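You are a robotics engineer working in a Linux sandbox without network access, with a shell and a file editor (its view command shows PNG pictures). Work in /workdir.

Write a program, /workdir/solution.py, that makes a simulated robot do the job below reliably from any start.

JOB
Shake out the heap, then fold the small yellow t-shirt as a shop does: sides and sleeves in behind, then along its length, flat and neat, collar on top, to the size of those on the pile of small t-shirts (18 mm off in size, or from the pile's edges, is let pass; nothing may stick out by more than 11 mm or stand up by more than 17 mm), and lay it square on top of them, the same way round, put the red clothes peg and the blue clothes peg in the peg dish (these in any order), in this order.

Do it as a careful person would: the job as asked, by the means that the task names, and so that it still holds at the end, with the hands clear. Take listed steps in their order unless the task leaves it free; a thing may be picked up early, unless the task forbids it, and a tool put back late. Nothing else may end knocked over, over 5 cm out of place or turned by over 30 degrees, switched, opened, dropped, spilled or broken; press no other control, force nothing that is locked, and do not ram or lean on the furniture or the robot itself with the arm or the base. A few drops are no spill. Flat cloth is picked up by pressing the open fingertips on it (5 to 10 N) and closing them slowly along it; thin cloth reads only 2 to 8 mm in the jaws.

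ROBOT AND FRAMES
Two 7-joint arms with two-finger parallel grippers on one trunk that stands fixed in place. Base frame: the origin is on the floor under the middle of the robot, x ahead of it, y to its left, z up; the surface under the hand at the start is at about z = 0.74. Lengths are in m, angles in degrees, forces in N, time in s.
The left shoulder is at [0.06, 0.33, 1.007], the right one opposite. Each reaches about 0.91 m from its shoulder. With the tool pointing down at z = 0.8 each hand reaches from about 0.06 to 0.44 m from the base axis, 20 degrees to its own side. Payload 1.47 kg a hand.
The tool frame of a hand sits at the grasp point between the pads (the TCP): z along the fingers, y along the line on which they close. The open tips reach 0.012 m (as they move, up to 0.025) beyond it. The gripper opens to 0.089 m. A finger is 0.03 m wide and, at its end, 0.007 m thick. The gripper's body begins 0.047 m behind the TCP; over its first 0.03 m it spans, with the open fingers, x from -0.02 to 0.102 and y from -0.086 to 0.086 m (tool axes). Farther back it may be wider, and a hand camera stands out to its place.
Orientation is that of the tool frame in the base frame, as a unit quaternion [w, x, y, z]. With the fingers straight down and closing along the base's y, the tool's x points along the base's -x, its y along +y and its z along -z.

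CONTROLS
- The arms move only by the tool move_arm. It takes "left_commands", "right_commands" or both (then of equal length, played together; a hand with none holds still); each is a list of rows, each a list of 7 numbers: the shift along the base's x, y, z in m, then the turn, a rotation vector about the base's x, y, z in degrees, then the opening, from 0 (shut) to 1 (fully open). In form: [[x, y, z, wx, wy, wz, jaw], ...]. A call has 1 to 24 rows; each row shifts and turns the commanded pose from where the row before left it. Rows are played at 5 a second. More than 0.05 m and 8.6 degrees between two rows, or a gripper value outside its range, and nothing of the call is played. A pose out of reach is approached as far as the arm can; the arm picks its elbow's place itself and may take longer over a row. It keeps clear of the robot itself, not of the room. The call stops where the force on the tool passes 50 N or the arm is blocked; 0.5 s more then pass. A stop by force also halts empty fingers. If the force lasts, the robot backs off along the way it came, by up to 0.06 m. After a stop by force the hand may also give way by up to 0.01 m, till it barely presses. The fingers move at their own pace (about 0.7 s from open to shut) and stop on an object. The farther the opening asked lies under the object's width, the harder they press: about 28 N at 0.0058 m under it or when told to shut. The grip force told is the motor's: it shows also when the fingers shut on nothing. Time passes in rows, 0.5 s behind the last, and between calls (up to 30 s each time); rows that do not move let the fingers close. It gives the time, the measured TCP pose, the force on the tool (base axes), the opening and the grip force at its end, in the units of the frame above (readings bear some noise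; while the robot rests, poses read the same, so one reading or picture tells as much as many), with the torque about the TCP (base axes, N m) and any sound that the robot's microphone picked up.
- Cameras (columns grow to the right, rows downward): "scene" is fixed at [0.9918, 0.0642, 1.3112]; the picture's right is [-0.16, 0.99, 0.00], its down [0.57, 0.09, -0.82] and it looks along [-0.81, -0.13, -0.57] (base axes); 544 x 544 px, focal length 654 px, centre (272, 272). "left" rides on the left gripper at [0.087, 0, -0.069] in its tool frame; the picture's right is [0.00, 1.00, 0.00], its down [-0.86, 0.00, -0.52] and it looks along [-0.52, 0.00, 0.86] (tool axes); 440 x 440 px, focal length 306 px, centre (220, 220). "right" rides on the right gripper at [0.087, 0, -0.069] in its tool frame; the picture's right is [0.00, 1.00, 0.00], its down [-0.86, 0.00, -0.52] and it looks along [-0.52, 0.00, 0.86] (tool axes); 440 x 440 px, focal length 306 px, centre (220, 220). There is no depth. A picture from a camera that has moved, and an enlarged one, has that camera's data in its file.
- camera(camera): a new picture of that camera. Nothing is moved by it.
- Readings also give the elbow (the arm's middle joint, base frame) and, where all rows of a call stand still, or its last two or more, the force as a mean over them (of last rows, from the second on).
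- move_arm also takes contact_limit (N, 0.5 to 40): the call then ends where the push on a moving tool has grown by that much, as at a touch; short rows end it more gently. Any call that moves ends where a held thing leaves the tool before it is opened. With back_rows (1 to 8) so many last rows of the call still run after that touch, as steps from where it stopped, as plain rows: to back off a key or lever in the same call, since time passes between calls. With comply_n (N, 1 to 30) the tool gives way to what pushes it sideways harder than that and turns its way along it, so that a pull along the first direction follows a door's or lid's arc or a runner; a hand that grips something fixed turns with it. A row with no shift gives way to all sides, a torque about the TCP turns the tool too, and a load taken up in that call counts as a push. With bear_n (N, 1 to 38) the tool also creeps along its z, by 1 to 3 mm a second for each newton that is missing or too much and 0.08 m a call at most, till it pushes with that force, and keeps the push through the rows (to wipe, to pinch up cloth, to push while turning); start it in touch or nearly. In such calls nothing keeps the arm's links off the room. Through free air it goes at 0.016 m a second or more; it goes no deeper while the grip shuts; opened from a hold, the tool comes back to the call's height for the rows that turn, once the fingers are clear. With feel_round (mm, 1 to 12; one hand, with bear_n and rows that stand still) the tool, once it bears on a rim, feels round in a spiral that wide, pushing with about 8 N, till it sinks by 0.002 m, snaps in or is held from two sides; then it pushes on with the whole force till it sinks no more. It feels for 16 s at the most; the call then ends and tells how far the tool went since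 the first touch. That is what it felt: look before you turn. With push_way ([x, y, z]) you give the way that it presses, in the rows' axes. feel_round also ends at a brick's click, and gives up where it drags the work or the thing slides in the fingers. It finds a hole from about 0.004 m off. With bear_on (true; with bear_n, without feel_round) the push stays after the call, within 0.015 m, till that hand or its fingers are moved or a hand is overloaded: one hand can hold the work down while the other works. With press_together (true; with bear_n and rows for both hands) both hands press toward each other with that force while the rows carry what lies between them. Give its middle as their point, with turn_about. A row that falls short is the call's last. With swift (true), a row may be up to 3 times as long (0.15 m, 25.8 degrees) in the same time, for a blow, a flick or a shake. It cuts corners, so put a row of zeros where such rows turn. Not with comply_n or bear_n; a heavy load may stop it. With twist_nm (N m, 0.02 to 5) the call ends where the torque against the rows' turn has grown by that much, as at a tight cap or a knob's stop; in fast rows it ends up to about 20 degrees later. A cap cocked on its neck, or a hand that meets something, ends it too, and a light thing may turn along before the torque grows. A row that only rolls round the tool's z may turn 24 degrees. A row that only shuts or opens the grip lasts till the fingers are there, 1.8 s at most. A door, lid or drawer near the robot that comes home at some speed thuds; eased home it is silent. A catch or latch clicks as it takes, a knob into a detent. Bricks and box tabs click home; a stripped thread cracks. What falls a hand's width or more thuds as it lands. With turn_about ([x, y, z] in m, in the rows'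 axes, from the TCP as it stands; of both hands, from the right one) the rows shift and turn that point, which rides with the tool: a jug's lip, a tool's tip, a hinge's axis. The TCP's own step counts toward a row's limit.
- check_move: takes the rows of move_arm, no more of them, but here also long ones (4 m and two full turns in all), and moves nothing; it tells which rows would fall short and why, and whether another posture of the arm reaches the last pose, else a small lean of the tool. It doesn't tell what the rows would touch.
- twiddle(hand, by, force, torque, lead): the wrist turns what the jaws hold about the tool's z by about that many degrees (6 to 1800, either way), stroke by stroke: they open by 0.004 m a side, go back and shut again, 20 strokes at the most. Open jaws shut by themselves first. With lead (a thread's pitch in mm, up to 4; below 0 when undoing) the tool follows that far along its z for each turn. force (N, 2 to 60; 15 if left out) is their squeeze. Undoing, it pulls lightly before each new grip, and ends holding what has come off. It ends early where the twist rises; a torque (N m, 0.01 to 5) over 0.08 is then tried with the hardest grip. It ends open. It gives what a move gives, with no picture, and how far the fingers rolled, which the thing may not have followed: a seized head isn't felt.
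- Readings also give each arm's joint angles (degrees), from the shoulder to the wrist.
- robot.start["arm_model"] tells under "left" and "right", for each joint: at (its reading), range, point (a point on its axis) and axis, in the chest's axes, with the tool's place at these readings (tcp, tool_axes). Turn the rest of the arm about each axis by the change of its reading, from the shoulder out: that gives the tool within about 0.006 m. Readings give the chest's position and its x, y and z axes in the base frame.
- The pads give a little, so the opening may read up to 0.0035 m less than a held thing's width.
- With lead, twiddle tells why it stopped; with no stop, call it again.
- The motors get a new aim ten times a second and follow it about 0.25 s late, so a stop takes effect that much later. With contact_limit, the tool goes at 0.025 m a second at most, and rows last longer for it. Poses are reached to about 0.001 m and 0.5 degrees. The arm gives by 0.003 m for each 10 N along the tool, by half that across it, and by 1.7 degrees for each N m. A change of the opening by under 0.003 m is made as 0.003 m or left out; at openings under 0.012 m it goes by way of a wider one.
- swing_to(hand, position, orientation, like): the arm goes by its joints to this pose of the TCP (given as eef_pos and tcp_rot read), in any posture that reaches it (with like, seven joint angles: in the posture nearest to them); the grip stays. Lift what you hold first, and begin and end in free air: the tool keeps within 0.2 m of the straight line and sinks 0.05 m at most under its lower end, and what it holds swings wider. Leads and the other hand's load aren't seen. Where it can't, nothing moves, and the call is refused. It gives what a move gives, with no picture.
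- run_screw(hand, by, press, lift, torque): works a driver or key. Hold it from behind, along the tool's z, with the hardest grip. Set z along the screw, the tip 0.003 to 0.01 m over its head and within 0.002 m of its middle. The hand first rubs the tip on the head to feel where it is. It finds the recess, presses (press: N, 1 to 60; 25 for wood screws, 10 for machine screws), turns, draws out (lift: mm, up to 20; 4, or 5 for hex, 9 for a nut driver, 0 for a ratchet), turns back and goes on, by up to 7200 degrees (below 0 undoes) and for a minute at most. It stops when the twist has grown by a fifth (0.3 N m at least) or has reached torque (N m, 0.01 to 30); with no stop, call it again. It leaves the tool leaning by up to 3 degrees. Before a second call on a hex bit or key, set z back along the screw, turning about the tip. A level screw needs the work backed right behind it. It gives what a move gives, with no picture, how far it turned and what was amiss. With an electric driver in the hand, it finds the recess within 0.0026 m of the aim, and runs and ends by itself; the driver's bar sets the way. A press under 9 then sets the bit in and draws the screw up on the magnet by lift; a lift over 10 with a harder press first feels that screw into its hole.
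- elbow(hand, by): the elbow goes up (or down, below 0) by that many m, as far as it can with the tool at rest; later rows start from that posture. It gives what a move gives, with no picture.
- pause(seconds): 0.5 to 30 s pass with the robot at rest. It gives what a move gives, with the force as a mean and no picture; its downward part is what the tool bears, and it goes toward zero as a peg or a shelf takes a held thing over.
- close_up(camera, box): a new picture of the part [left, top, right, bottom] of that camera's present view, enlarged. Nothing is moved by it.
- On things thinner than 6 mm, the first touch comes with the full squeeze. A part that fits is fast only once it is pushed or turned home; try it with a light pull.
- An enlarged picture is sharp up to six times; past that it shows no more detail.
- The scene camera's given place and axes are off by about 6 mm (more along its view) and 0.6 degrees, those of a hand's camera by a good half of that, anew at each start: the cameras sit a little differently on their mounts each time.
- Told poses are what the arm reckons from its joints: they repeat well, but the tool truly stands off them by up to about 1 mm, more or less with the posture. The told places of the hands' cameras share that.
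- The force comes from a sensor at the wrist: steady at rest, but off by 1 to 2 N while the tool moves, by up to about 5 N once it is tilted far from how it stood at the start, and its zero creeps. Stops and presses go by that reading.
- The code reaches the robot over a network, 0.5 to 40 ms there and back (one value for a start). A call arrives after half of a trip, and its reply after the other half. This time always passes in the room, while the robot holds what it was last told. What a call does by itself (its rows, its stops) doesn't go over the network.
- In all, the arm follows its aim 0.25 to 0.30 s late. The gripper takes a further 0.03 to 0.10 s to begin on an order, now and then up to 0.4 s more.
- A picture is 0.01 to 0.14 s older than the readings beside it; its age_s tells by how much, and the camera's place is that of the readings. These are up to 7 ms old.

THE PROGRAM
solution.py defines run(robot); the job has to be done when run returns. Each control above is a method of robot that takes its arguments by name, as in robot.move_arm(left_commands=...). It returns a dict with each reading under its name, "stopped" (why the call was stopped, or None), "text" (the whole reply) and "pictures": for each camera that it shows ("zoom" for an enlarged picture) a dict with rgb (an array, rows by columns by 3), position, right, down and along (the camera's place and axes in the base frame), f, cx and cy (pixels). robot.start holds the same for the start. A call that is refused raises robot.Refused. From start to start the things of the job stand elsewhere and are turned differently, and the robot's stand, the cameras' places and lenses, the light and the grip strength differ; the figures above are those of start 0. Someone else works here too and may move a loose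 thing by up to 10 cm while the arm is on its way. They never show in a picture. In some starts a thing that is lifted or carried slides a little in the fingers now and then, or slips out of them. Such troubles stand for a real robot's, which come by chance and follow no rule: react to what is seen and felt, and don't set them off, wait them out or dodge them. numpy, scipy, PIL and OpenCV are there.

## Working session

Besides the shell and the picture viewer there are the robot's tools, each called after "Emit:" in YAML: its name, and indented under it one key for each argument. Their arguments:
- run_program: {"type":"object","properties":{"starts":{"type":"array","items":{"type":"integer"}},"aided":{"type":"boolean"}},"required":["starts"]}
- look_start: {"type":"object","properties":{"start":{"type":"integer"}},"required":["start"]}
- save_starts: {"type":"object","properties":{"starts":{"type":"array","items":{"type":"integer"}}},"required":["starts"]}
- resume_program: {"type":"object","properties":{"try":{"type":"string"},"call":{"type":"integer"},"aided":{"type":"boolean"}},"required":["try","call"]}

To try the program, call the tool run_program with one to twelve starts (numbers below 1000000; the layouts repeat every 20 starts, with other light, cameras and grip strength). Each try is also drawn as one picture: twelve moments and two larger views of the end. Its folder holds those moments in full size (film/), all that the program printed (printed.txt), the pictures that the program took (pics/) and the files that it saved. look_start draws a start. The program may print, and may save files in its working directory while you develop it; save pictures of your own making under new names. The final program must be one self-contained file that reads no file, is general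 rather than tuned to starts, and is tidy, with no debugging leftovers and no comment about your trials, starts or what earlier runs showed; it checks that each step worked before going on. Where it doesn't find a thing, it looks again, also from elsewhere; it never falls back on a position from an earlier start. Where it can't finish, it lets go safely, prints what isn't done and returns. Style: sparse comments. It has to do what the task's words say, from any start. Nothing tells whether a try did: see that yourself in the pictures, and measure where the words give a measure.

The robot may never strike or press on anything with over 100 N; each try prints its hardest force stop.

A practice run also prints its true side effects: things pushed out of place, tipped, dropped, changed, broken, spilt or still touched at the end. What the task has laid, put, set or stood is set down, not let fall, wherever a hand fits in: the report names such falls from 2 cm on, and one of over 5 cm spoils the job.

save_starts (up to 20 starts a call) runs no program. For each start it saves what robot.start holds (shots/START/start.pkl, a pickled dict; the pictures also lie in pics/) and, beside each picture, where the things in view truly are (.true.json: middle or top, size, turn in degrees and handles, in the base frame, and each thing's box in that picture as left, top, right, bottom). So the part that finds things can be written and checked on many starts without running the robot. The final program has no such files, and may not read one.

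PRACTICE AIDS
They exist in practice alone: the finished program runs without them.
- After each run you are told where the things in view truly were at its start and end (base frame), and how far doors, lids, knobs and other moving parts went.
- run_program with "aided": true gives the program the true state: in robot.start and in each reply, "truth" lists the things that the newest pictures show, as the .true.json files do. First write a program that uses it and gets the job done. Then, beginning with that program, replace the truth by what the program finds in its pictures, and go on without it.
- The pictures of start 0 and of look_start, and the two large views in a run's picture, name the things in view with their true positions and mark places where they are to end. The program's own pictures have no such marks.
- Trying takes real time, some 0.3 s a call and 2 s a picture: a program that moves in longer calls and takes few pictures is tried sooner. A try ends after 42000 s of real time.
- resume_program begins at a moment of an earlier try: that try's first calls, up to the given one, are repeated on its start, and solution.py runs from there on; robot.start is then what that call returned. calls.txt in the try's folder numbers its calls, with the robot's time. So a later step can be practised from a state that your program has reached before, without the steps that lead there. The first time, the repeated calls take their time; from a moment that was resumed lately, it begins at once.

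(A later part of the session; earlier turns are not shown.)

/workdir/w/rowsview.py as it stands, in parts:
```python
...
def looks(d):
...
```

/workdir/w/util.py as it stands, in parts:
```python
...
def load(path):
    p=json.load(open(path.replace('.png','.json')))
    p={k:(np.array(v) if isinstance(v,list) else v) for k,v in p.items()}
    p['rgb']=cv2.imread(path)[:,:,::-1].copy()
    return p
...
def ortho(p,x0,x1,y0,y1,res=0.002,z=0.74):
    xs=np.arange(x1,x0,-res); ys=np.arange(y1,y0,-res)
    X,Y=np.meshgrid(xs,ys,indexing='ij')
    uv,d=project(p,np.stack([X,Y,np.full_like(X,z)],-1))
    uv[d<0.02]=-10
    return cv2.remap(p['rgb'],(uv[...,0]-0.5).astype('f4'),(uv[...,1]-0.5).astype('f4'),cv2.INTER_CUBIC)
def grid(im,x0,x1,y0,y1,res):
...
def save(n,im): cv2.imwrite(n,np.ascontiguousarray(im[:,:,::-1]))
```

View /workdir/w/a.png

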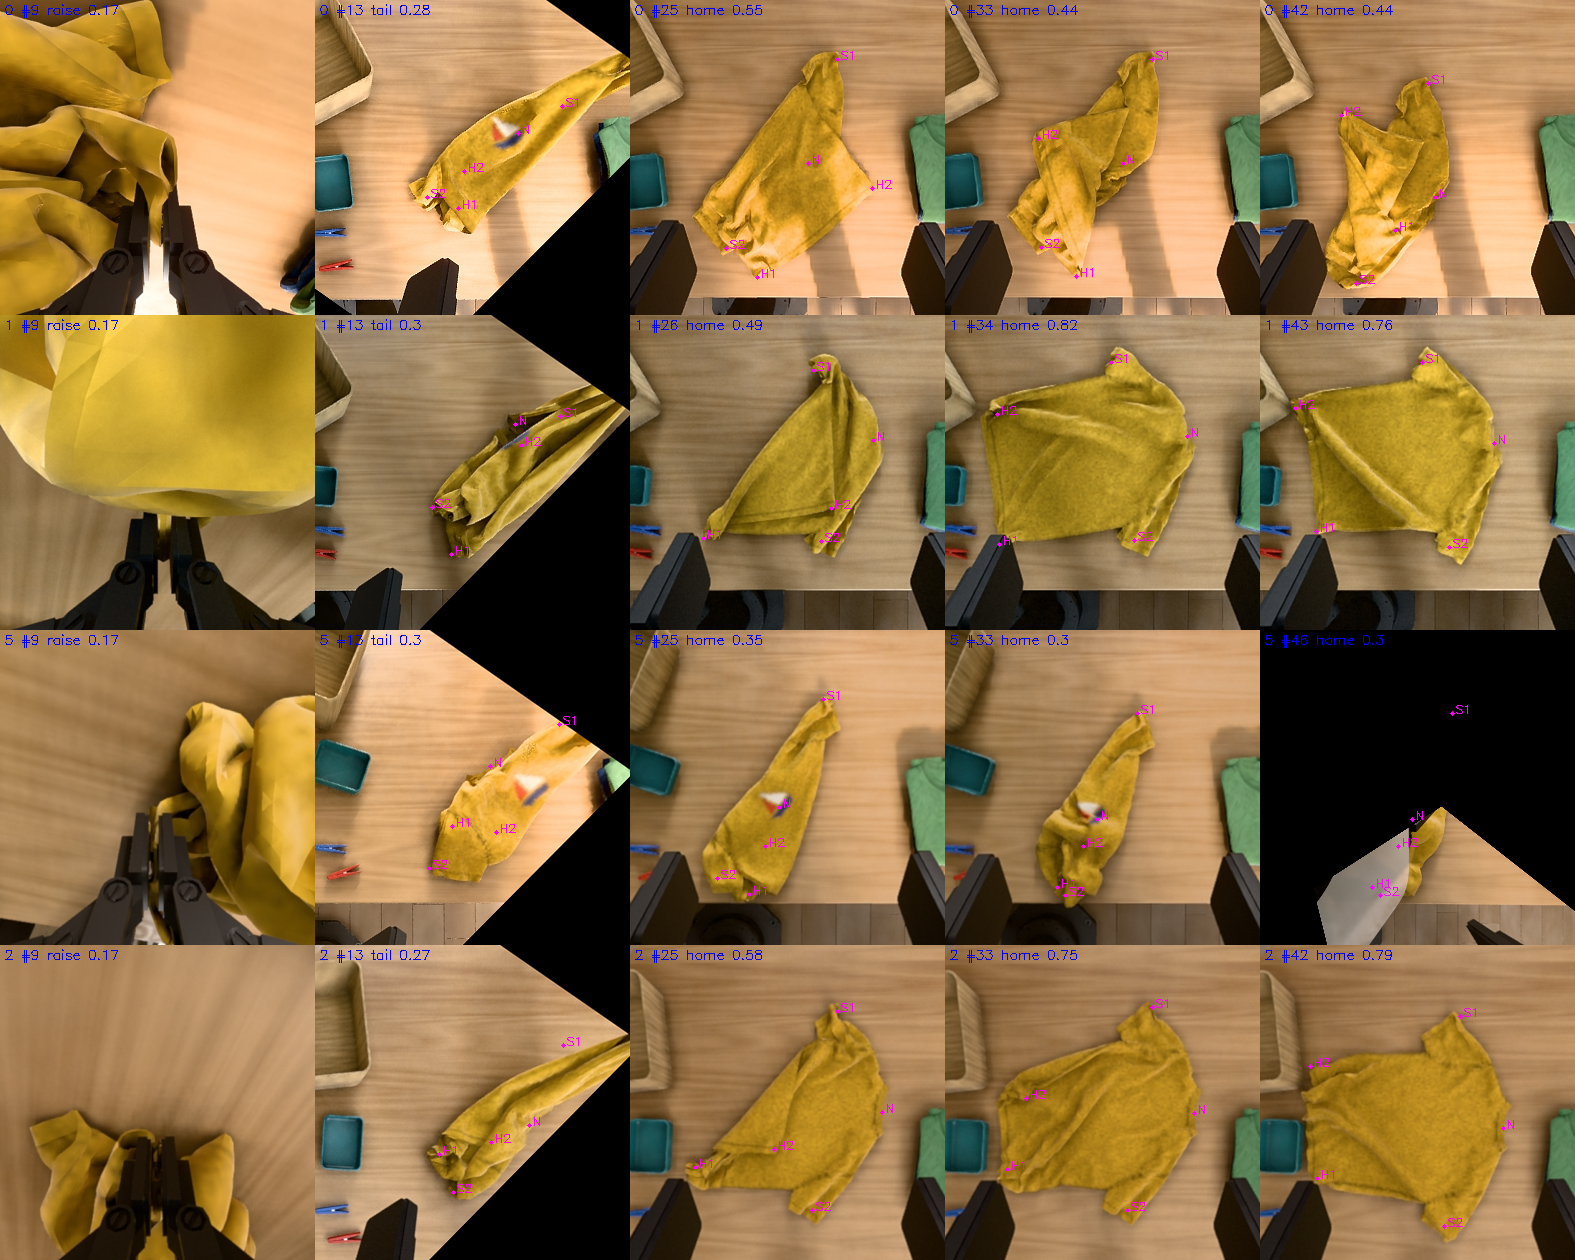

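```bash
cd /workdir; python3 w/rowsview.py 006 10,14,17,4,19,8,12,7 240 "lambda i,l: i>=3 and i!=4 and not (l[2]=='left' and i>6)"; python3 - <<'EOF'
import cv2,numpy as np
im=cv2.imread('/workdir/w/a.png'); h=im.shape[0]//2
im=im[:,:240*4]
cv2.imwrite('/workdir/w/a.png',np.hstack([im[:h],im[h:]]))
EOF
for s in 10 14 17 4 19 8 12 7; do echo == $s; grep -E ">" runs/006_start$s/log.txt | grep -v "so far" | cut -c1-170 | head -4; done
```

```text
== 10
     > stopped in row 5 (right hand): the held thing left the tool; the commanded pose is now the measured one
== 14
     > left hand out of reach, approached as far as the arm can: row 1 (row 1: the arm would meet the other arm; short by 0.031 m and 4.0 degrees)
     > right hand out of reach, approached as far as the arm can: row 4 (row 4: the arm is stretched; short by 0.024 m and 0.0 degrees)
     > left hand out of reach, approached as far as the arm can: row 1 (row 1: joint 4 at its end (1 is at the shoulder); short by 0.058 m and 3.0 degrees)
== 17
     > left hand out of reach, approached as far as the arm can: row 8 (row 8: the arm would meet the other arm; short by 0.012 m and 0.0 degrees)
     > left hand out of reach, approached as far as the arm can: row 9 (row 9: the arm would meet the other arm; short by 0.004 m and 0.0 degrees)
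     > left hand out of reach, approached as far as the arm can: row 1 (row 1: the arm would meet the other arm; short by 0.009 m and 1.0 degrees)
     > left hand out of reach, approached as far as the arm can: row 1 (row 1: the arm would meet the other arm; short by 0.018 m and 3.0 degrees)
== 4
     > left hand out of reach, approached as far as the arm can: row 8 (row 8: the arm would meet the other arm; short by 0.014 m and 0.0 degrees)
     > right hand out of reach, approached as far as the arm can: row 3 (row 3: the arm would meet the other arm; short by 0.043 m and 5.0 degrees)
     > right hand out of reach, approached as far as the arm can: row 1 (row 1: the arm would meet the other arm; short by 0.029 m and 3.0 degrees)
     > left hand out of reach, approached as far as the arm can: row 1 (row 1: the arm would meet the other arm; short by 0.014 m and 0.0 degrees)
== 19
== 8
     > left hand out of reach, approached as far as the arm can: row 8 (row 8: the arm would meet the other arm; short by 0.038 m and 1.0 degrees)
     > right hand out of reach, approached as far as the arm can: row 3 (row 3: the arm would meet the other arm; short by 0.023 m and 3.0 degrees)
     > right hand out of reach, approached as far as the arm can: row 1 (row 1: the arm would meet the other arm; short by 0.037 m and 3.0 degrees)
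     > left hand out of reach, approached as far as the arm can: row 2 (row 2: the arm would meet the other arm; short by 0.026 m and 0.0 degrees)
== 12
== 7
```

View /workdir/w/a.png

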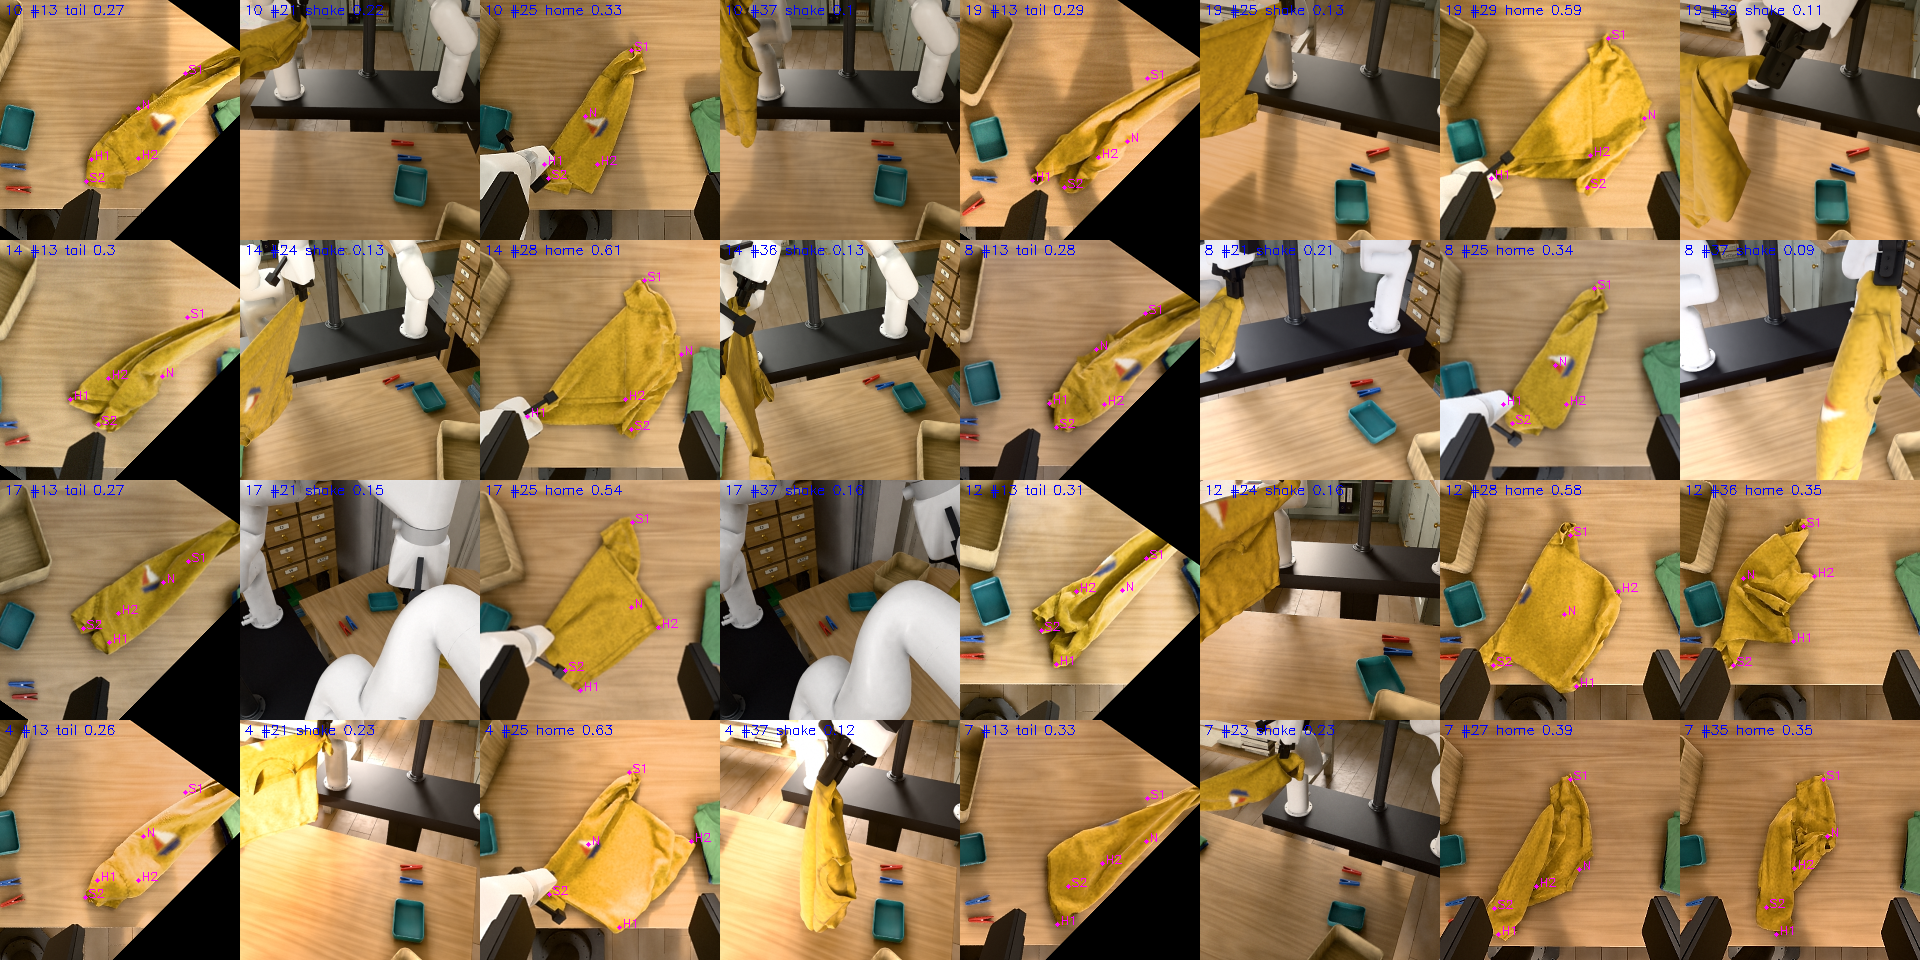

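```bash
cd /workdir; cat > w/t1.py <<'EOF'
import sys; sys.path.insert(0,'/workdir/w')
from rowsview import *
out=[]
for s,n in ((1,34),(2,42),(1,43)):
    f,_,cam,t,tag=[l for l in looks(f'/workdir/runs/006_start{s}') if l[1]==n][0]
    c=t['centre']; box=(c[0]-0.29,c[0]+0.29,c[1]-0.27,c[1]+0.29); res=0.0009
    im=grid(ortho(load(f),*box,res,z=0.744),*box,res)
    for nm,q in zip(['H1','H2','S1','S2','N'],t['own_corners']+[t['neck']]):
        uv=(int((box[3]-q[1])/res),int((box[1]-q[0])/res)); cv2.circle(im,uv,2,(255,0,255),-1)
    out.append(im[:640,:620])
save('/workdir/w/a.png',np.hstack(out))
EOF
python3 w/t1.py
```

```text
(no output)
```

View /workdir/w/a.png

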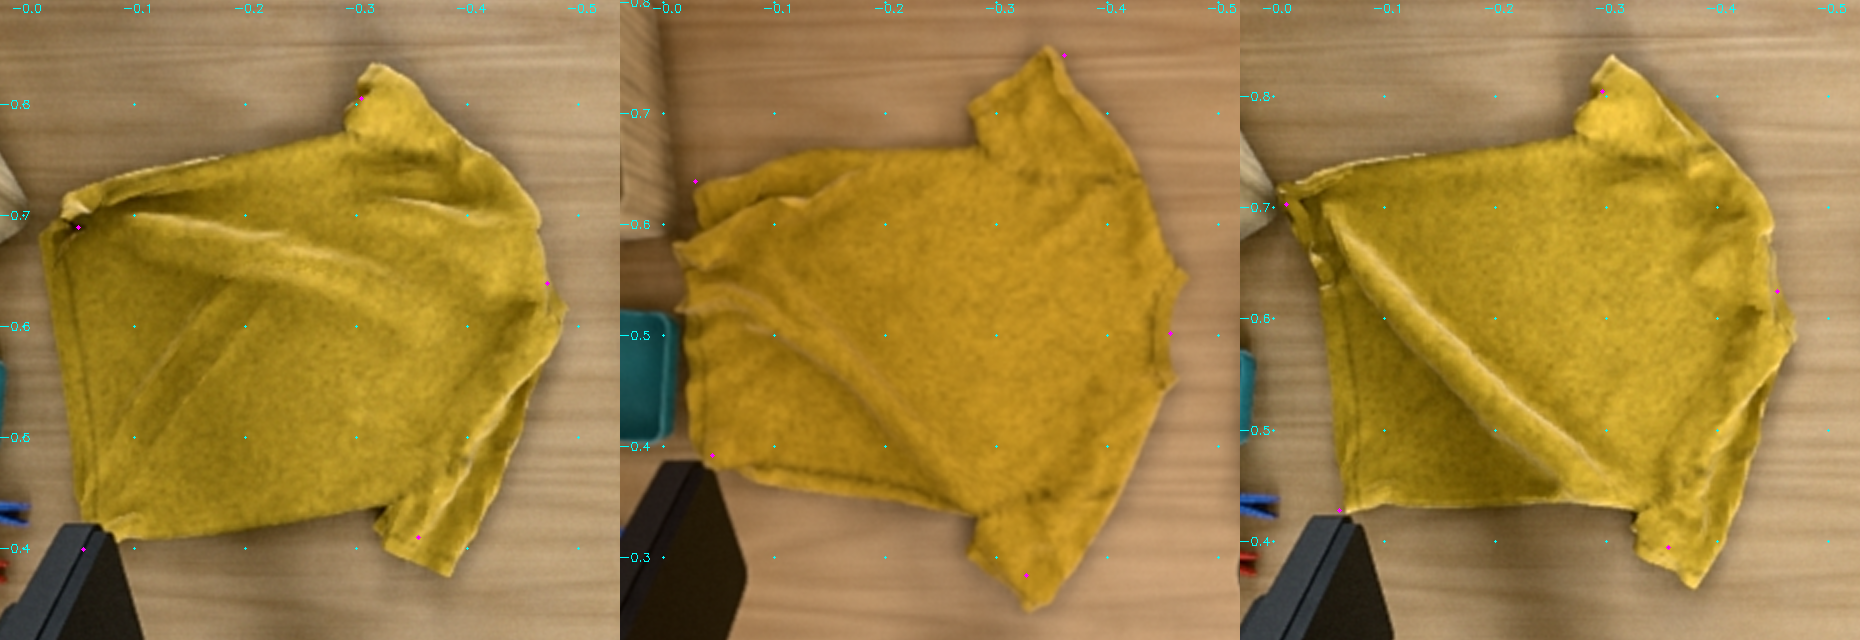

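```bash
cd /workdir; ls; ls w runs | head -100; cat w/lib2.py
```

```text
pics
runs
shots
solution.py
start0
w
runs:
002_start0
003_start0
004_start0
004_start1
004_start13
004_start17
004_start2
004_start5
005_start0
005_start1
005_start10
005_start14
005_start4
005_start8
006_start0
006_start1
006_start10
006_start12
006_start14
006_start17
006_start19
006_start2
006_start4
006_start5
006_start7
006_start8

w:
a.png
e1.py
e2.py
e3.py
e4.py
ends.py
kin.py
lib0.py
lib1.py
lib2.py
mock.py
rowsview.py
sheet.py
starts0.png
starts1.png
starts2.png
starts3.png
t1.py
tri.py
util.py
import numpy as np, time, cv2
from scipy.spatial.transform import Rotation as Rot
np.set_printoptions(precision=3, suppress=True, linewidth=170)
HANDS = ('left', 'right')
SH = {'left': np.array([0.06, 0.33, 1.007]), 'right': np.array([0.06, -0.33, 1.007])}
Z = 0.74
LOG = open('log.txt', 'w')
def say(*a): print(*a, file=LOG, flush=True)
def unit(v): return np.asarray(v, float) / (np.linalg.norm(v) + 1e-12)
def way(a): return np.array([np.cos(np.radians(a)), np.sin(np.radians(a))])
def ang(v): return np.degrees(np.arctan2(v[1], v[0]))
def wrap(a, p=360): return (a + p / 2) % p - p / 2
def P(xy, z): return np.array([xy[0], xy[1], z])
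def ori(head, lean=0.):
    e = P(way(head), 0); up = np.array([0, 0, 1.]); s, c = np.sin(np.radians(lean)), np.cos(np.radians(lean))
    x, z = c * e + s * up, s * e - c * up
    return Rot.from_matrix(np.column_stack([x, np.cross(z, x), z]))
def azim(h, p): return ang(np.asarray(p)[:2] - SH[h][:2])
def wrist(h, p, R):
    z = R.apply([0, 0, 1]); f = np.asarray(p) - 0.247 * z - SH[h]
    return np.linalg.norm(f - 0.076 * unit(f - (f @ z) * z))
def lean_for(h, p, head, least=0, lim=0.615):
    for l in range(least, 91, 3):
        if wrist(h, p, ori(head, l)) < lim: return l
    return min(range(least, 91, 3), key=lambda l: wrist(h, p, ori(head, l)))
def auto(h, p, head=None, least=0):
    head = azim(h, p) if head is None else head
    return ori(head, lean_for(h, p, head, least))
def tilt(toward, lean):
    e = way(toward); return Rot.from_rotvec(np.radians(lean) * np.array([e[1], -e[0], 0]))
def held(h, p, head, least=0, lim=0.615):
    a = azim(h, p); R0 = ori(head)
    for l in range(least, 91, 3):
        R = tilt(a, l) * R0
        if wrist(h, p, R) < lim: break
    return R
def tip(w): return np.sqrt(0.055 ** 2 - (w / 2 - 0.0089) ** 2) - 0.030

class Bot:
    def __init__(s, robot):
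        s.robot = robot
        s.r = robot.start
        s.jaw = {h: (1. if s.r[h + '_width'] > 0.02 else 0.) for h in HANDS}
        s.t0 = time.time(); s.n = 0; s.head = {}
        s.truth = s.r.get('truth')
    def pos(s, h): return np.array(s.r[h + '_eef_pos'])
    def rot(s, h): return Rot.from_quat(np.roll(s.r[h + '_tcp_rot'], -1))
    def log(s, tag='', hs=HANDS):
        r = s.r; s.n += 1
        say(f"#{s.n} [{r['time_s']:.1f}s/{time.time()-s.t0:.0f}] {tag}", *[f"{h[0]}:{s.pos(h)} F{np.array(r[h+'_force'])} w{r[h+'_width']} J{np.round(r[h+'_joint angles']).astype(int)} E{np.round(r[h+'_elbow'],2)}" for h in hs], r['stopped'] or '')
        for l in r['text'].split('\n'):
            k = l.split(':')[0]
            if not (k.startswith(('left_', 'right_', 'chest', 'time_s', 'truth')) or 'allow a turn' in k): say('     >', l[:300])
    def rows(s, rows, tag='', **kw):
        n = len(next(iter(rows.values())))
        for i in range(0, n, 24):
            s.r = s.robot.move_arm(**{h + '_commands': [[float(x) for x in r] for r in v[i:i + 24]] for h, v in rows.items()}, **kw)
            s.log(tag, list(rows))
            if s.r['stopped']: break
        for h, v in rows.items(): s.jaw[h] = float(v[-1][6])
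        return s.r
    def move(s, step=0.049, turn=8.4, tag='', **kw):
        paths = {h: kw.pop(h) for h in HANDS if h in kw}
        paths = {h: (v if isinstance(v, list) else [v]) for h, v in paths.items()}
        cur = {h: (s.pos(h), s.rot(h), s.jaw[h]) for h in paths}
        rows = {h: [] for h in paths}
        for i in range(len(next(iter(paths.values())))):
            seg = {}; n = 1
            for h in paths:
                w = tuple(paths[h][i]) + (None,) * 3
                p, R, j = [c if x is None else x for x, c in zip(w, cur[h])]
                p = np.array(p, float)
                d = p - cur[h][0]; rv = (R * cur[h][1].inv()).as_rotvec(degrees=True)
                n = max(n, int(np.ceil(np.linalg.norm(d) / step - 1e-6)), int(np.ceil(np.linalg.norm(rv) / turn - 1e-6)))
                seg[h] = (d, rv, cur[h][2], j); cur[h] = (p, R, j)
            for h, (d, rv, j0, j1) in seg.items():
                rows[h] += [[*(d / n), *(rv / n), j0 + (j1 - j0) * (k + 1) / n] for k in range(n)]
        return s.rows(rows, tag, **kw)
    def fast(s, **kw): return s.move(step=0.10, turn=17, swift=True, **kw)
    def grip(s, h, j, n=1, **kw):
        hs = [h] if isinstance(h, str) else h
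        return s.rows({h: [[0.0002 * (-1) ** k, 0, 0, 0, 0, 0, s.jaw[h] + (j - s.jaw[h]) * min(1, (k + 1) / n)] for k in range(n + 1)] for h in hs}, 'grip', **kw)
    def swing(s, h, p, R, like):
        s.r = s.robot.swing_to(hand=h, position=[float(x) for x in p], orientation=[float(x) for x in np.roll(R.as_quat(), 1)], like=[float(x) for x in like])
        s.log('swing', [h])
    def look(s, cam):
        r = s.robot.camera(camera=cam); s.n += 1
        say(f'#{s.n} look', cam)
        if r.get('truth'):
            for t in r['truth']:
                if 'yellow' in t['name']:
                    s.truth = r['truth']
                    say('   truth', {k: v for k, v in t.items() if k not in ('name', 'box', 'corners')})
        return r['pictures'][cam]
    def shirt(s):
        return next(t for t in s.truth if 'yellow' in t['name'])

    def pinch(s, targets, w=0.04, force=7, n=4):
        down = {}
        for h, (xy, close) in targets.items():
            a = azim(h, xy); head = a + wrap(close + 90 - a, 180)
            for k in range(10):
                hd = head + (a - head) * k / 9
                l = lean_for(h, P(xy, Z + 0.06), hd, lim=0.63)
                if l <= 45 and wrist(h, P(xy, Z + 0.06), ori(hd, l)) < 0.63: break
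            R = ori(hd, l); s.head[h] = hd
            z = R.apply([0, 0, 1])
            p = P(xy, Z + 0.012 * np.sin(np.radians(l)) + 0.002) - tip(w) * z
            down[h] = (p, R)
        s.fast(tag='over', **{h: (p + [0, 0, 0.07], R, w / 0.089) for h, (p, R) in down.items()})
        s.move(tag='down', **{h: [(p + [0, 0, 0.025], R), (p + [0, 0, 0.005], R), (p, R)] for h, (p, R) in down.items()})
        rows = {}
        for h in targets:
            dz = np.clip((s.r[h + '_force'][2] - 5) * 0.0003, -0.0015, 0.006)
            rows[h] = [[0.0002 * (-1) ** k, 0, dz if k == 0 else 0, 0, 0, 0, w / 0.089 * max(0, 1 - k / n)] for k in range(n + 2)]
        s.rows(rows, 'close')
        s.move(tag='raise', **{h: (s.pos(h) + [0, 0, 0.04],) for h in targets})
    def carry(s, tag, fast=False, step=0.049, **paths):
        out = {}
        for h, pts in paths.items():
            out[h] = []
            for p in pts:
                if len(p) > 3: s.head[h] = p[3]
                p = np.array(p[:3], float); R = held(h, p, s.head[h])
                out[h].append((p - 0.018 * R.apply([0, 0, 1]), R))
        return s.fast(tag=tag, **out) if fast else s.move(tag=tag, step=step, **out)
    def at(s, h): return s.pos(h) + 0.018 * s.rot(h).apply([0, 0, 1])
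    def release(s, hs):
        s.rows({h: [[0, 0, 0.001, 0, 0, 0, 0.35], [0, 0, 0.002, 0, 0, 0, 0.35], [0, 0, 0.02, 0, 0, 0, 0.35], [0, 0, 0.045, 0, 0, 0, 0.35]] for h in hs}, 'release')
```

```bash
cd /workdir; cat w/e4.py; cat w/util.py; cat w/mock.py; cat w/rowsview.py; cat w/sheet.py
```

```text
VAR = {0: ('D1', 0), 1: ('D1', 90), 5: ('D1', 0), 2: ('D1', 90), 10: ('D2', 0), 14: ('D2', 90), 17: ('D2', 0), 4: ('D4', 0), 19: ('D4', 90), 8: ('D4', 0), 12: ('D3', 0), 7: ('D3', 90)}
KEY = {0.3613: 0, 0.3702: 1, 0.3926: 5, 0.4832: 2, 0.3523: 10, 0.4376: 14, 0.4097: 17, 0.471: 4, 0.4432: 19, 0.3558: 8, 0.3906: 12, 0.3955: 7}
def run(robot):
    b = Bot(robot)
    what, turn = VAR[KEY[b.r['right_eef_pos'][0]]]
    say(what, turn)
    t = b.shirt(); c = np.array(t['centre'][:2])
    yc = c[1] + 0.02; x0 = c[0] - 0.25
    C = np.array([max(0.56, x0 + 0.26), yc - 0.01])
    pr = np.array([C[0] - 0.10, yc - 0.02, 1.25]); pl = np.array([0.45, 0.10, 1.15])
    b.swing('right', pr, ori(0, 35), [10, 10, 0, 80, 0, 100, 0])
    b.swing('left', pl, ori(-35, 45), [30, 10, 0, 80, 0, 100, 0])
    b.look('right'); b.look('left')
    def keys():
        t = b.shirt(); return [np.array(p[:2]) for p in t['own_corners']] + [np.array(t['neck'][:2])]
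    def home(hs=HANDS):
        w = {'left': (pl, ori(-35, 45), 1), 'right': (pr, ori(0, 35), 1)}
        b.fast(tag='home', **{h: w[h] for h in hs})
        b.look('right' if 'right' in hs else 'left')
    def shake(hs, a=0.12):
        z = [0] * 7
        b.rows({h: [[0, 0, -a, 0, 0, 0, 0], z, [0, 0, a, 0, 0, 0, 0], z] * 2 for h in hs}, 'shake', swift=True)
    def pair(m, d, span, z, heads=None):
        l, r = P(m - d * span / 2, z), P(m + d * span / 2, z)
        return (l, r) if heads is None else (np.r_[l, heads[0]], np.r_[r, heads[1]])
    def both(tag, pts, **kw): b.carry(tag, left=[p[0] for p in pts], right=[p[1] for p in pts], **kw)
    def taut(m, d, span, z):
        for i in range(4):
            f = (np.array(b.r['left_force']) - b.r['right_force'])[:2] @ d / 2
            if f > 1.0: break
            span += 0.02
            both('stretch', [pair(m, d, span, z)])
        return span - max(0, f - 1) * 0.005
    H1, H2, S1, S2, N = keys()
    q = S1 + 0.015 * unit(N - S1)
    b.pinch({'right': (q, ang(q - c) + turn)}, w=0.045)
    b.look('right')
    top = P(C + [-0.08, 0.0], 1.36)
    b.carry('lift', True, right=[P(b.at('right'), 0.95), np.r_[top, azim('right', top)]])
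    shake(['right'], 0.08)
    tail = C + [-0.13, 0.08]; d = way(-45)
    b.carry('tail', right=[P(tail, Z + 0.50), P(tail + 0.36 * d, Z + 0.17)])
    b.look('left'); b.look('scene')
    H1, H2, S1, S2, N = keys()
    q = S2 if what == 'D3' else H1
    u = unit(b.pos('right')[:2] - q)
    b.pinch({'left': (q + 0.015 * u, ang(u) + turn)})
    d = way(-39); n = way(51); end = C + [0.035, 0.05]; span = 0.43
    if what == 'D3':
        d = way(-30); n = way(60); end = C + [0, 0.1]; span = 0.38
    mid = end - 0.22 * n
    both('both', [pair(mid, d, span, 1.13)])
    span = taut(mid, d, span, 1.13)
    shake(HANDS, 0.06)
    b.look('scene')
    both('lay', [pair(mid, d, span, 1.03), pair(end - 0.03 * n, d, span, 0.80), pair(end, d, span - 0.005, 0.756)])
    if what == 'D3':
        b.release(HANDS); home()
        H1, H2, S1, S2, N = keys()
        u = unit((S1 + S2) / 2 - (H1 + H2) / 2); top = (S1 + S2) / 2
        b.pinch({'right': (N + 0.015 * u, ang(u))})
        far = N + 2 * u * max(0.05, (top - N) @ u)
        b.carry('neck', right=[P((N + far) / 2, Z + 0.08), P(far + 0.01 * u, Z + 0.016)])
        b.release(['right']); home(['right'])
    if what == 'D1':
        b.release(HANDS); home()
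        H1, H2, S1, S2, N = keys()
        e = unit(S1 - H1); m = np.array([-e[1], e[0]])
        goal = H2 - 2 * m * ((H2 - H1) @ m)
        q = H2 + 0.018 * unit(unit(H1 - H2) + unit(S1 - H2))
        b.pinch({'right': (q, ang(m) + turn)})
        b.carry('flap', right=[P(q + 0.25 * (goal - q), Z + 0.13), P(q + 0.6 * (goal - q), Z + 0.13), P(goal - 0.02 * m, Z + 0.03), P(goal - 0.01 * m, Z + 0.016)])
        b.release(['right']); home(['right'])
        H1, H2, S1, S2, N = keys()
        d = unit(S2 - H2)
        b.pinch({'left': (H2 + 0.018 * d, ang(d) + turn), 'right': (S2 - 0.015 * d, ang(d) + turn)})
        m = (b.at('left') + b.at('right'))[:2] / 2; span = max(0.42, np.linalg.norm((b.at('left') - b.at('right'))[:2]))
        both('both', [pair(m, d, span, 0.78)])
        span = taut(m, d, span, 0.78)
        both('lay', [pair(m, d, span - 0.005, 0.756)])
        b.release(HANDS); home()
    if what == 'D2':
        b.release(['right']); home(['right'])
        H1, H2, S1, S2, N = keys()
        q = H2 + 0.018 * unit(unit(H1 - H2) + unit(S1 - H2))
        b.pinch({'right': (q, 51 + turn)})
        d = way(-15); n = way(75); end = C + 0.18 * n; mid = end - 0.30 * n; span = 0.25
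        b.carry('up', left=[P(b.at('left'), 0.9)], right=[P(b.at('right') + [0.1, 0, 0], 0.9)])
        both('both', [pair(mid, d, span, 1.22)])
        span = taut(mid, d, span, 1.22)
        shake(HANDS, 0.08)
        b.look('scene')
        both('lay', [pair(mid, d, span, 1.14), pair(end - 0.03 * n, d, span, 0.80), pair(end, d, span - 0.005, 0.756)])
        b.release(HANDS); home()
    if what == 'D4':
        b.release(['right']); home(['right'])
        H1, H2, S1, S2, N = keys()
        b.pinch({'right': (S2 + 0.015 * n, 51 + turn)})
        d = way(-90); n = way(0); end = C + [-0.17, 0.04]; mid = end + 0.25 * n; span = 0.28
        b.carry('up', left=[P(b.at('left'), 0.9)], right=[P(b.at('right'), 0.9)])
        both('both', [pair(mid, d, span, 1.24)])
        span = taut(mid, d, span, 1.24)
        shake(HANDS, 0.08)
        b.look('scene')
        both('lay', [pair(mid, d, span, 1.16), pair(end + 0.03 * n, d, span, 0.80), pair(end, d, span - 0.005, 0.756)])
        b.release(HANDS); home()
    b.look('left'); b.look('scene')
import numpy as np, cv2, json, pickle, glob, os
def load(path):
    p=json.load(open(path.replace('.png','.json')))
    p={k:(np.array(v) if isinstance(v,list) else v) for k,v in p.items()}
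    p['rgb']=cv2.imread(path)[:,:,::-1].copy()
    return p
def project(p,P):
    d=np.asarray(P,float)-p['position']
    z=d@p['along']
    return np.stack([p['cx']+p['f']*(d@p['right'])/z,p['cy']+p['f']*(d@p['down'])/z],-1),z
def ortho(p,x0,x1,y0,y1,res=0.002,z=0.74):
    xs=np.arange(x1,x0,-res); ys=np.arange(y1,y0,-res)
    X,Y=np.meshgrid(xs,ys,indexing='ij')
    uv,d=project(p,np.stack([X,Y,np.full_like(X,z)],-1))
    uv[d<0.02]=-10
    return cv2.remap(p['rgb'],(uv[...,0]-0.5).astype('f4'),(uv[...,1]-0.5).astype('f4'),cv2.INTER_CUBIC)
def grid(im,x0,x1,y0,y1,res):
    im=im.copy()
    for x in np.arange(np.ceil(x0*10)/10,x1,0.1):
        r=int((x1-x)/res); cv2.line(im,(0,r),(8,r),(0,255,255),1); cv2.putText(im,f'{x:.1f}',(10,r+4),0,0.4,(0,255,255),1)
        for y in np.arange(np.ceil(y0*10)/10,y1,0.1):
            cv2.circle(im,(int((y1-y)/res),r),1,(0,255,255),-1)
    for y in np.arange(np.ceil(y0*10)/10,y1,0.1):
        c=int((y1-y)/res); cv2.putText(im,f'{y:.1f}',(c-12,12),0,0.4,(0,255,255),1)
    return im
def save(n,im): cv2.imwrite(n,np.ascontiguousarray(im[:,:,::-1]))
import sys, pickle, json, numpy as np
sys.path.insert(0,'/workdir/w')
from kin import Kin
from scipy.spatial.transform import Rotation as Rot
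class Refused(Exception): pass
class Mock:
    Refused=Refused
    def __init__(s,i):
        s.start=pickle.load(open(f'/workdir/shots/{i}/start.pkl','rb'))
        s.start['truth']=json.load(open(f'/workdir/shots/{i}/pics/000_right.true.json'))['things']
        s.k={h:Kin(s.start['arm_model'][h]) for h in ('left','right')}
        s.q={h:s.k[h].at.copy() for h in s.k}; s.t=0; s.w={h:0.089 for h in s.k}
    def reply(s,text=''):
        r=dict(s.start); r['text']=text; r['time_s']=s.t
        for h in s.k:
            p,R,Pt,_=s.k[h].fk(s.q[h])
            r[h+'_eef_pos']=list(p); r[h+'_tcp_rot']=list(np.roll(Rot.from_matrix(R).as_quat(),1))
            r[h+'_joint angles']=list(np.degrees(s.q[h])); r[h+'_elbow']=list(Pt[3]); r[h+'_width']=round(s.w[h],4)
        return r
    def move_arm(s,left_commands=None,right_commands=None,swift=False,**kw):
        text=''
        if left_commands and right_commands: assert len(left_commands)==len(right_commands)
        for h,rows in (('left',left_commands),('right',right_commands)):
            if not rows: continue
            assert 1<=len(rows)<=24; n=len(rows)
            p,R,_,_=s.k[h].fk(s.q[h])
            for i,r in enumerate(rows):
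                m=3 if swift else 1
                assert np.linalg.norm(r[:3])<=0.05*m and np.linalg.norm(r[3:6])<=8.6*m and 0<=r[6]<=1,r
                p=p+r[:3]; R=Rot.from_rotvec(r[3:6],degrees=True).as_matrix()@R
                s.q[h],e=s.k[h].ik(p,R,s.q[h]); s.w[h]=max(0.004,r[6]*0.089)
                if e>0.004: text+=f'{h} short row {i} {e:.3f}; '
        s.t+=0.2*n+0.5
        return s.reply(text)
    def swing_to(s,hand,position,orientation,like=None):
        q,e=s.k[hand].ik(np.array(position),Rot.from_quat(np.roll(orientation,-1)).as_matrix(),np.radians(like),200)
        s.q[hand]=q; s.t+=3
        return s.reply(f'swing err {e:.4f}' if e>0.002 else '')
    def camera(s,camera): return s.reply()
    def close_up(s,camera,box): r=s.reply(); r['pictures']={'zoom':r['pictures'][camera]}; return r
    def pause(s,seconds): s.t+=seconds; return s.reply()
if __name__=='__main__':
    import os; os.chdir('/tmp'); sys.path.insert(0,'/workdir')
    import solution
    solution.run(Mock(int(sys.argv[1])))
import sys; sys.path.insert(0,'/workdir/w')
from util import *
import re
def looks(d):
    fs=sorted(f for f in glob.glob(d+'/pics/*.png') if not os.path.basename(f).startswith('000'))
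    L=open(d+'/log.txt').read().split('\n'); out=[]; tag=''
    for i,l in enumerate(L):
        m=re.match(r'#(\d+) look (\w+)',l)
        if m:
            t=eval(L[i+1].split('truth ')[1]) if 'truth {' in L[i+1] else None
            out.append((int(m[1]),m[2],t,tag))
        m=re.match(r'#(\d+) \[.*?\] (\w+)',l)
        if m: tag=m[2]
    return [(f,)+o for f,o in zip(fs,out)]
def tile(f,n,cam,t,tag,size,box,name=''):
    p=load(f); res=(box[1]-box[0])/size
    if cam=='scene' or tag=='raise': im=cv2.resize(p['rgb'],(size,size),interpolation=cv2.INTER_AREA)
    else:
        im=ortho(p,*box,res)[:size,:size].copy()
        if t:
            for nm,q in zip(['H1','H2','S1','S2','N'],t['own_corners']+[t['neck']]):
                uv=(int((box[3]-q[1])/res),int((box[1]-q[0])/res)); cv2.circle(im,uv,2,(255,0,255),-1); cv2.putText(im,nm,(uv[0]+3,uv[1]),0,0.4,(255,0,255),1)
    cv2.putText(im,f"{name} #{n} {tag} {t['lies_open'] if t else ''}",(4,14),0,0.45,(0,0,255),1)
    return im
if __name__=='__main__':
    run=sys.argv[1]; size=int(sys.argv[3]); sel=eval(sys.argv[4]); rows=[]
    for s in sys.argv[2].split(','):
        d=f'/workdir/runs/{run}_start{s}'; ls=looks(d); c=ls[0][3]['centre']
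        cx=max(0.56,c[0]+0.01); box=(cx-0.35,cx+0.35,c[1]-0.32,c[1]+0.38)
        rows.append([tile(*l,size,box,s) for i,l in enumerate(ls) if sel(i,l)])
    n=max(map(len,rows))
    save('/workdir/w/a.png',np.vstack([np.hstack(r+[r[0]*0]*(n-len(r))) for r in rows]))
import sys,glob,cv2,numpy as np,os
def sheet(files,out,size=440,cols=4):
    ims=[]
    for f in files:
        im=cv2.imread(f); im=cv2.resize(im,(size,int(size*im.shape[0]/im.shape[1])),interpolation=cv2.INTER_AREA)
        c=np.zeros((size,size,3),'u1'); c[:min(size,im.shape[0])]=im[:size]
        cv2.putText(c,os.path.basename(f)[:-4],(4,16),0,0.5,(255,0,255),2); ims.append(c)
    while len(ims)%cols: ims.append(np.zeros_like(ims[0]))
    cv2.imwrite(out,np.vstack([np.hstack(ims[i:i+cols]) for i in range(0,len(ims),cols)]))
if __name__=='__main__':
    d=sys.argv[1]; lo=int(sys.argv[2]) if len(sys.argv)>2 else 1; hi=int(sys.argv[3]) if len(sys.argv)>3 else 9999
    size=int(sys.argv[4]) if len(sys.argv)>4 else 400; cols=int(sys.argv[5]) if len(sys.argv)>5 else 4
    fs=[f for f in sorted(glob.glob(d+'/pics/*.png')) if lo<=int(os.path.basename(f).split('_')[0])<=hi]
    sheet(fs,'/workdir/w/a.png',size,cols)
```

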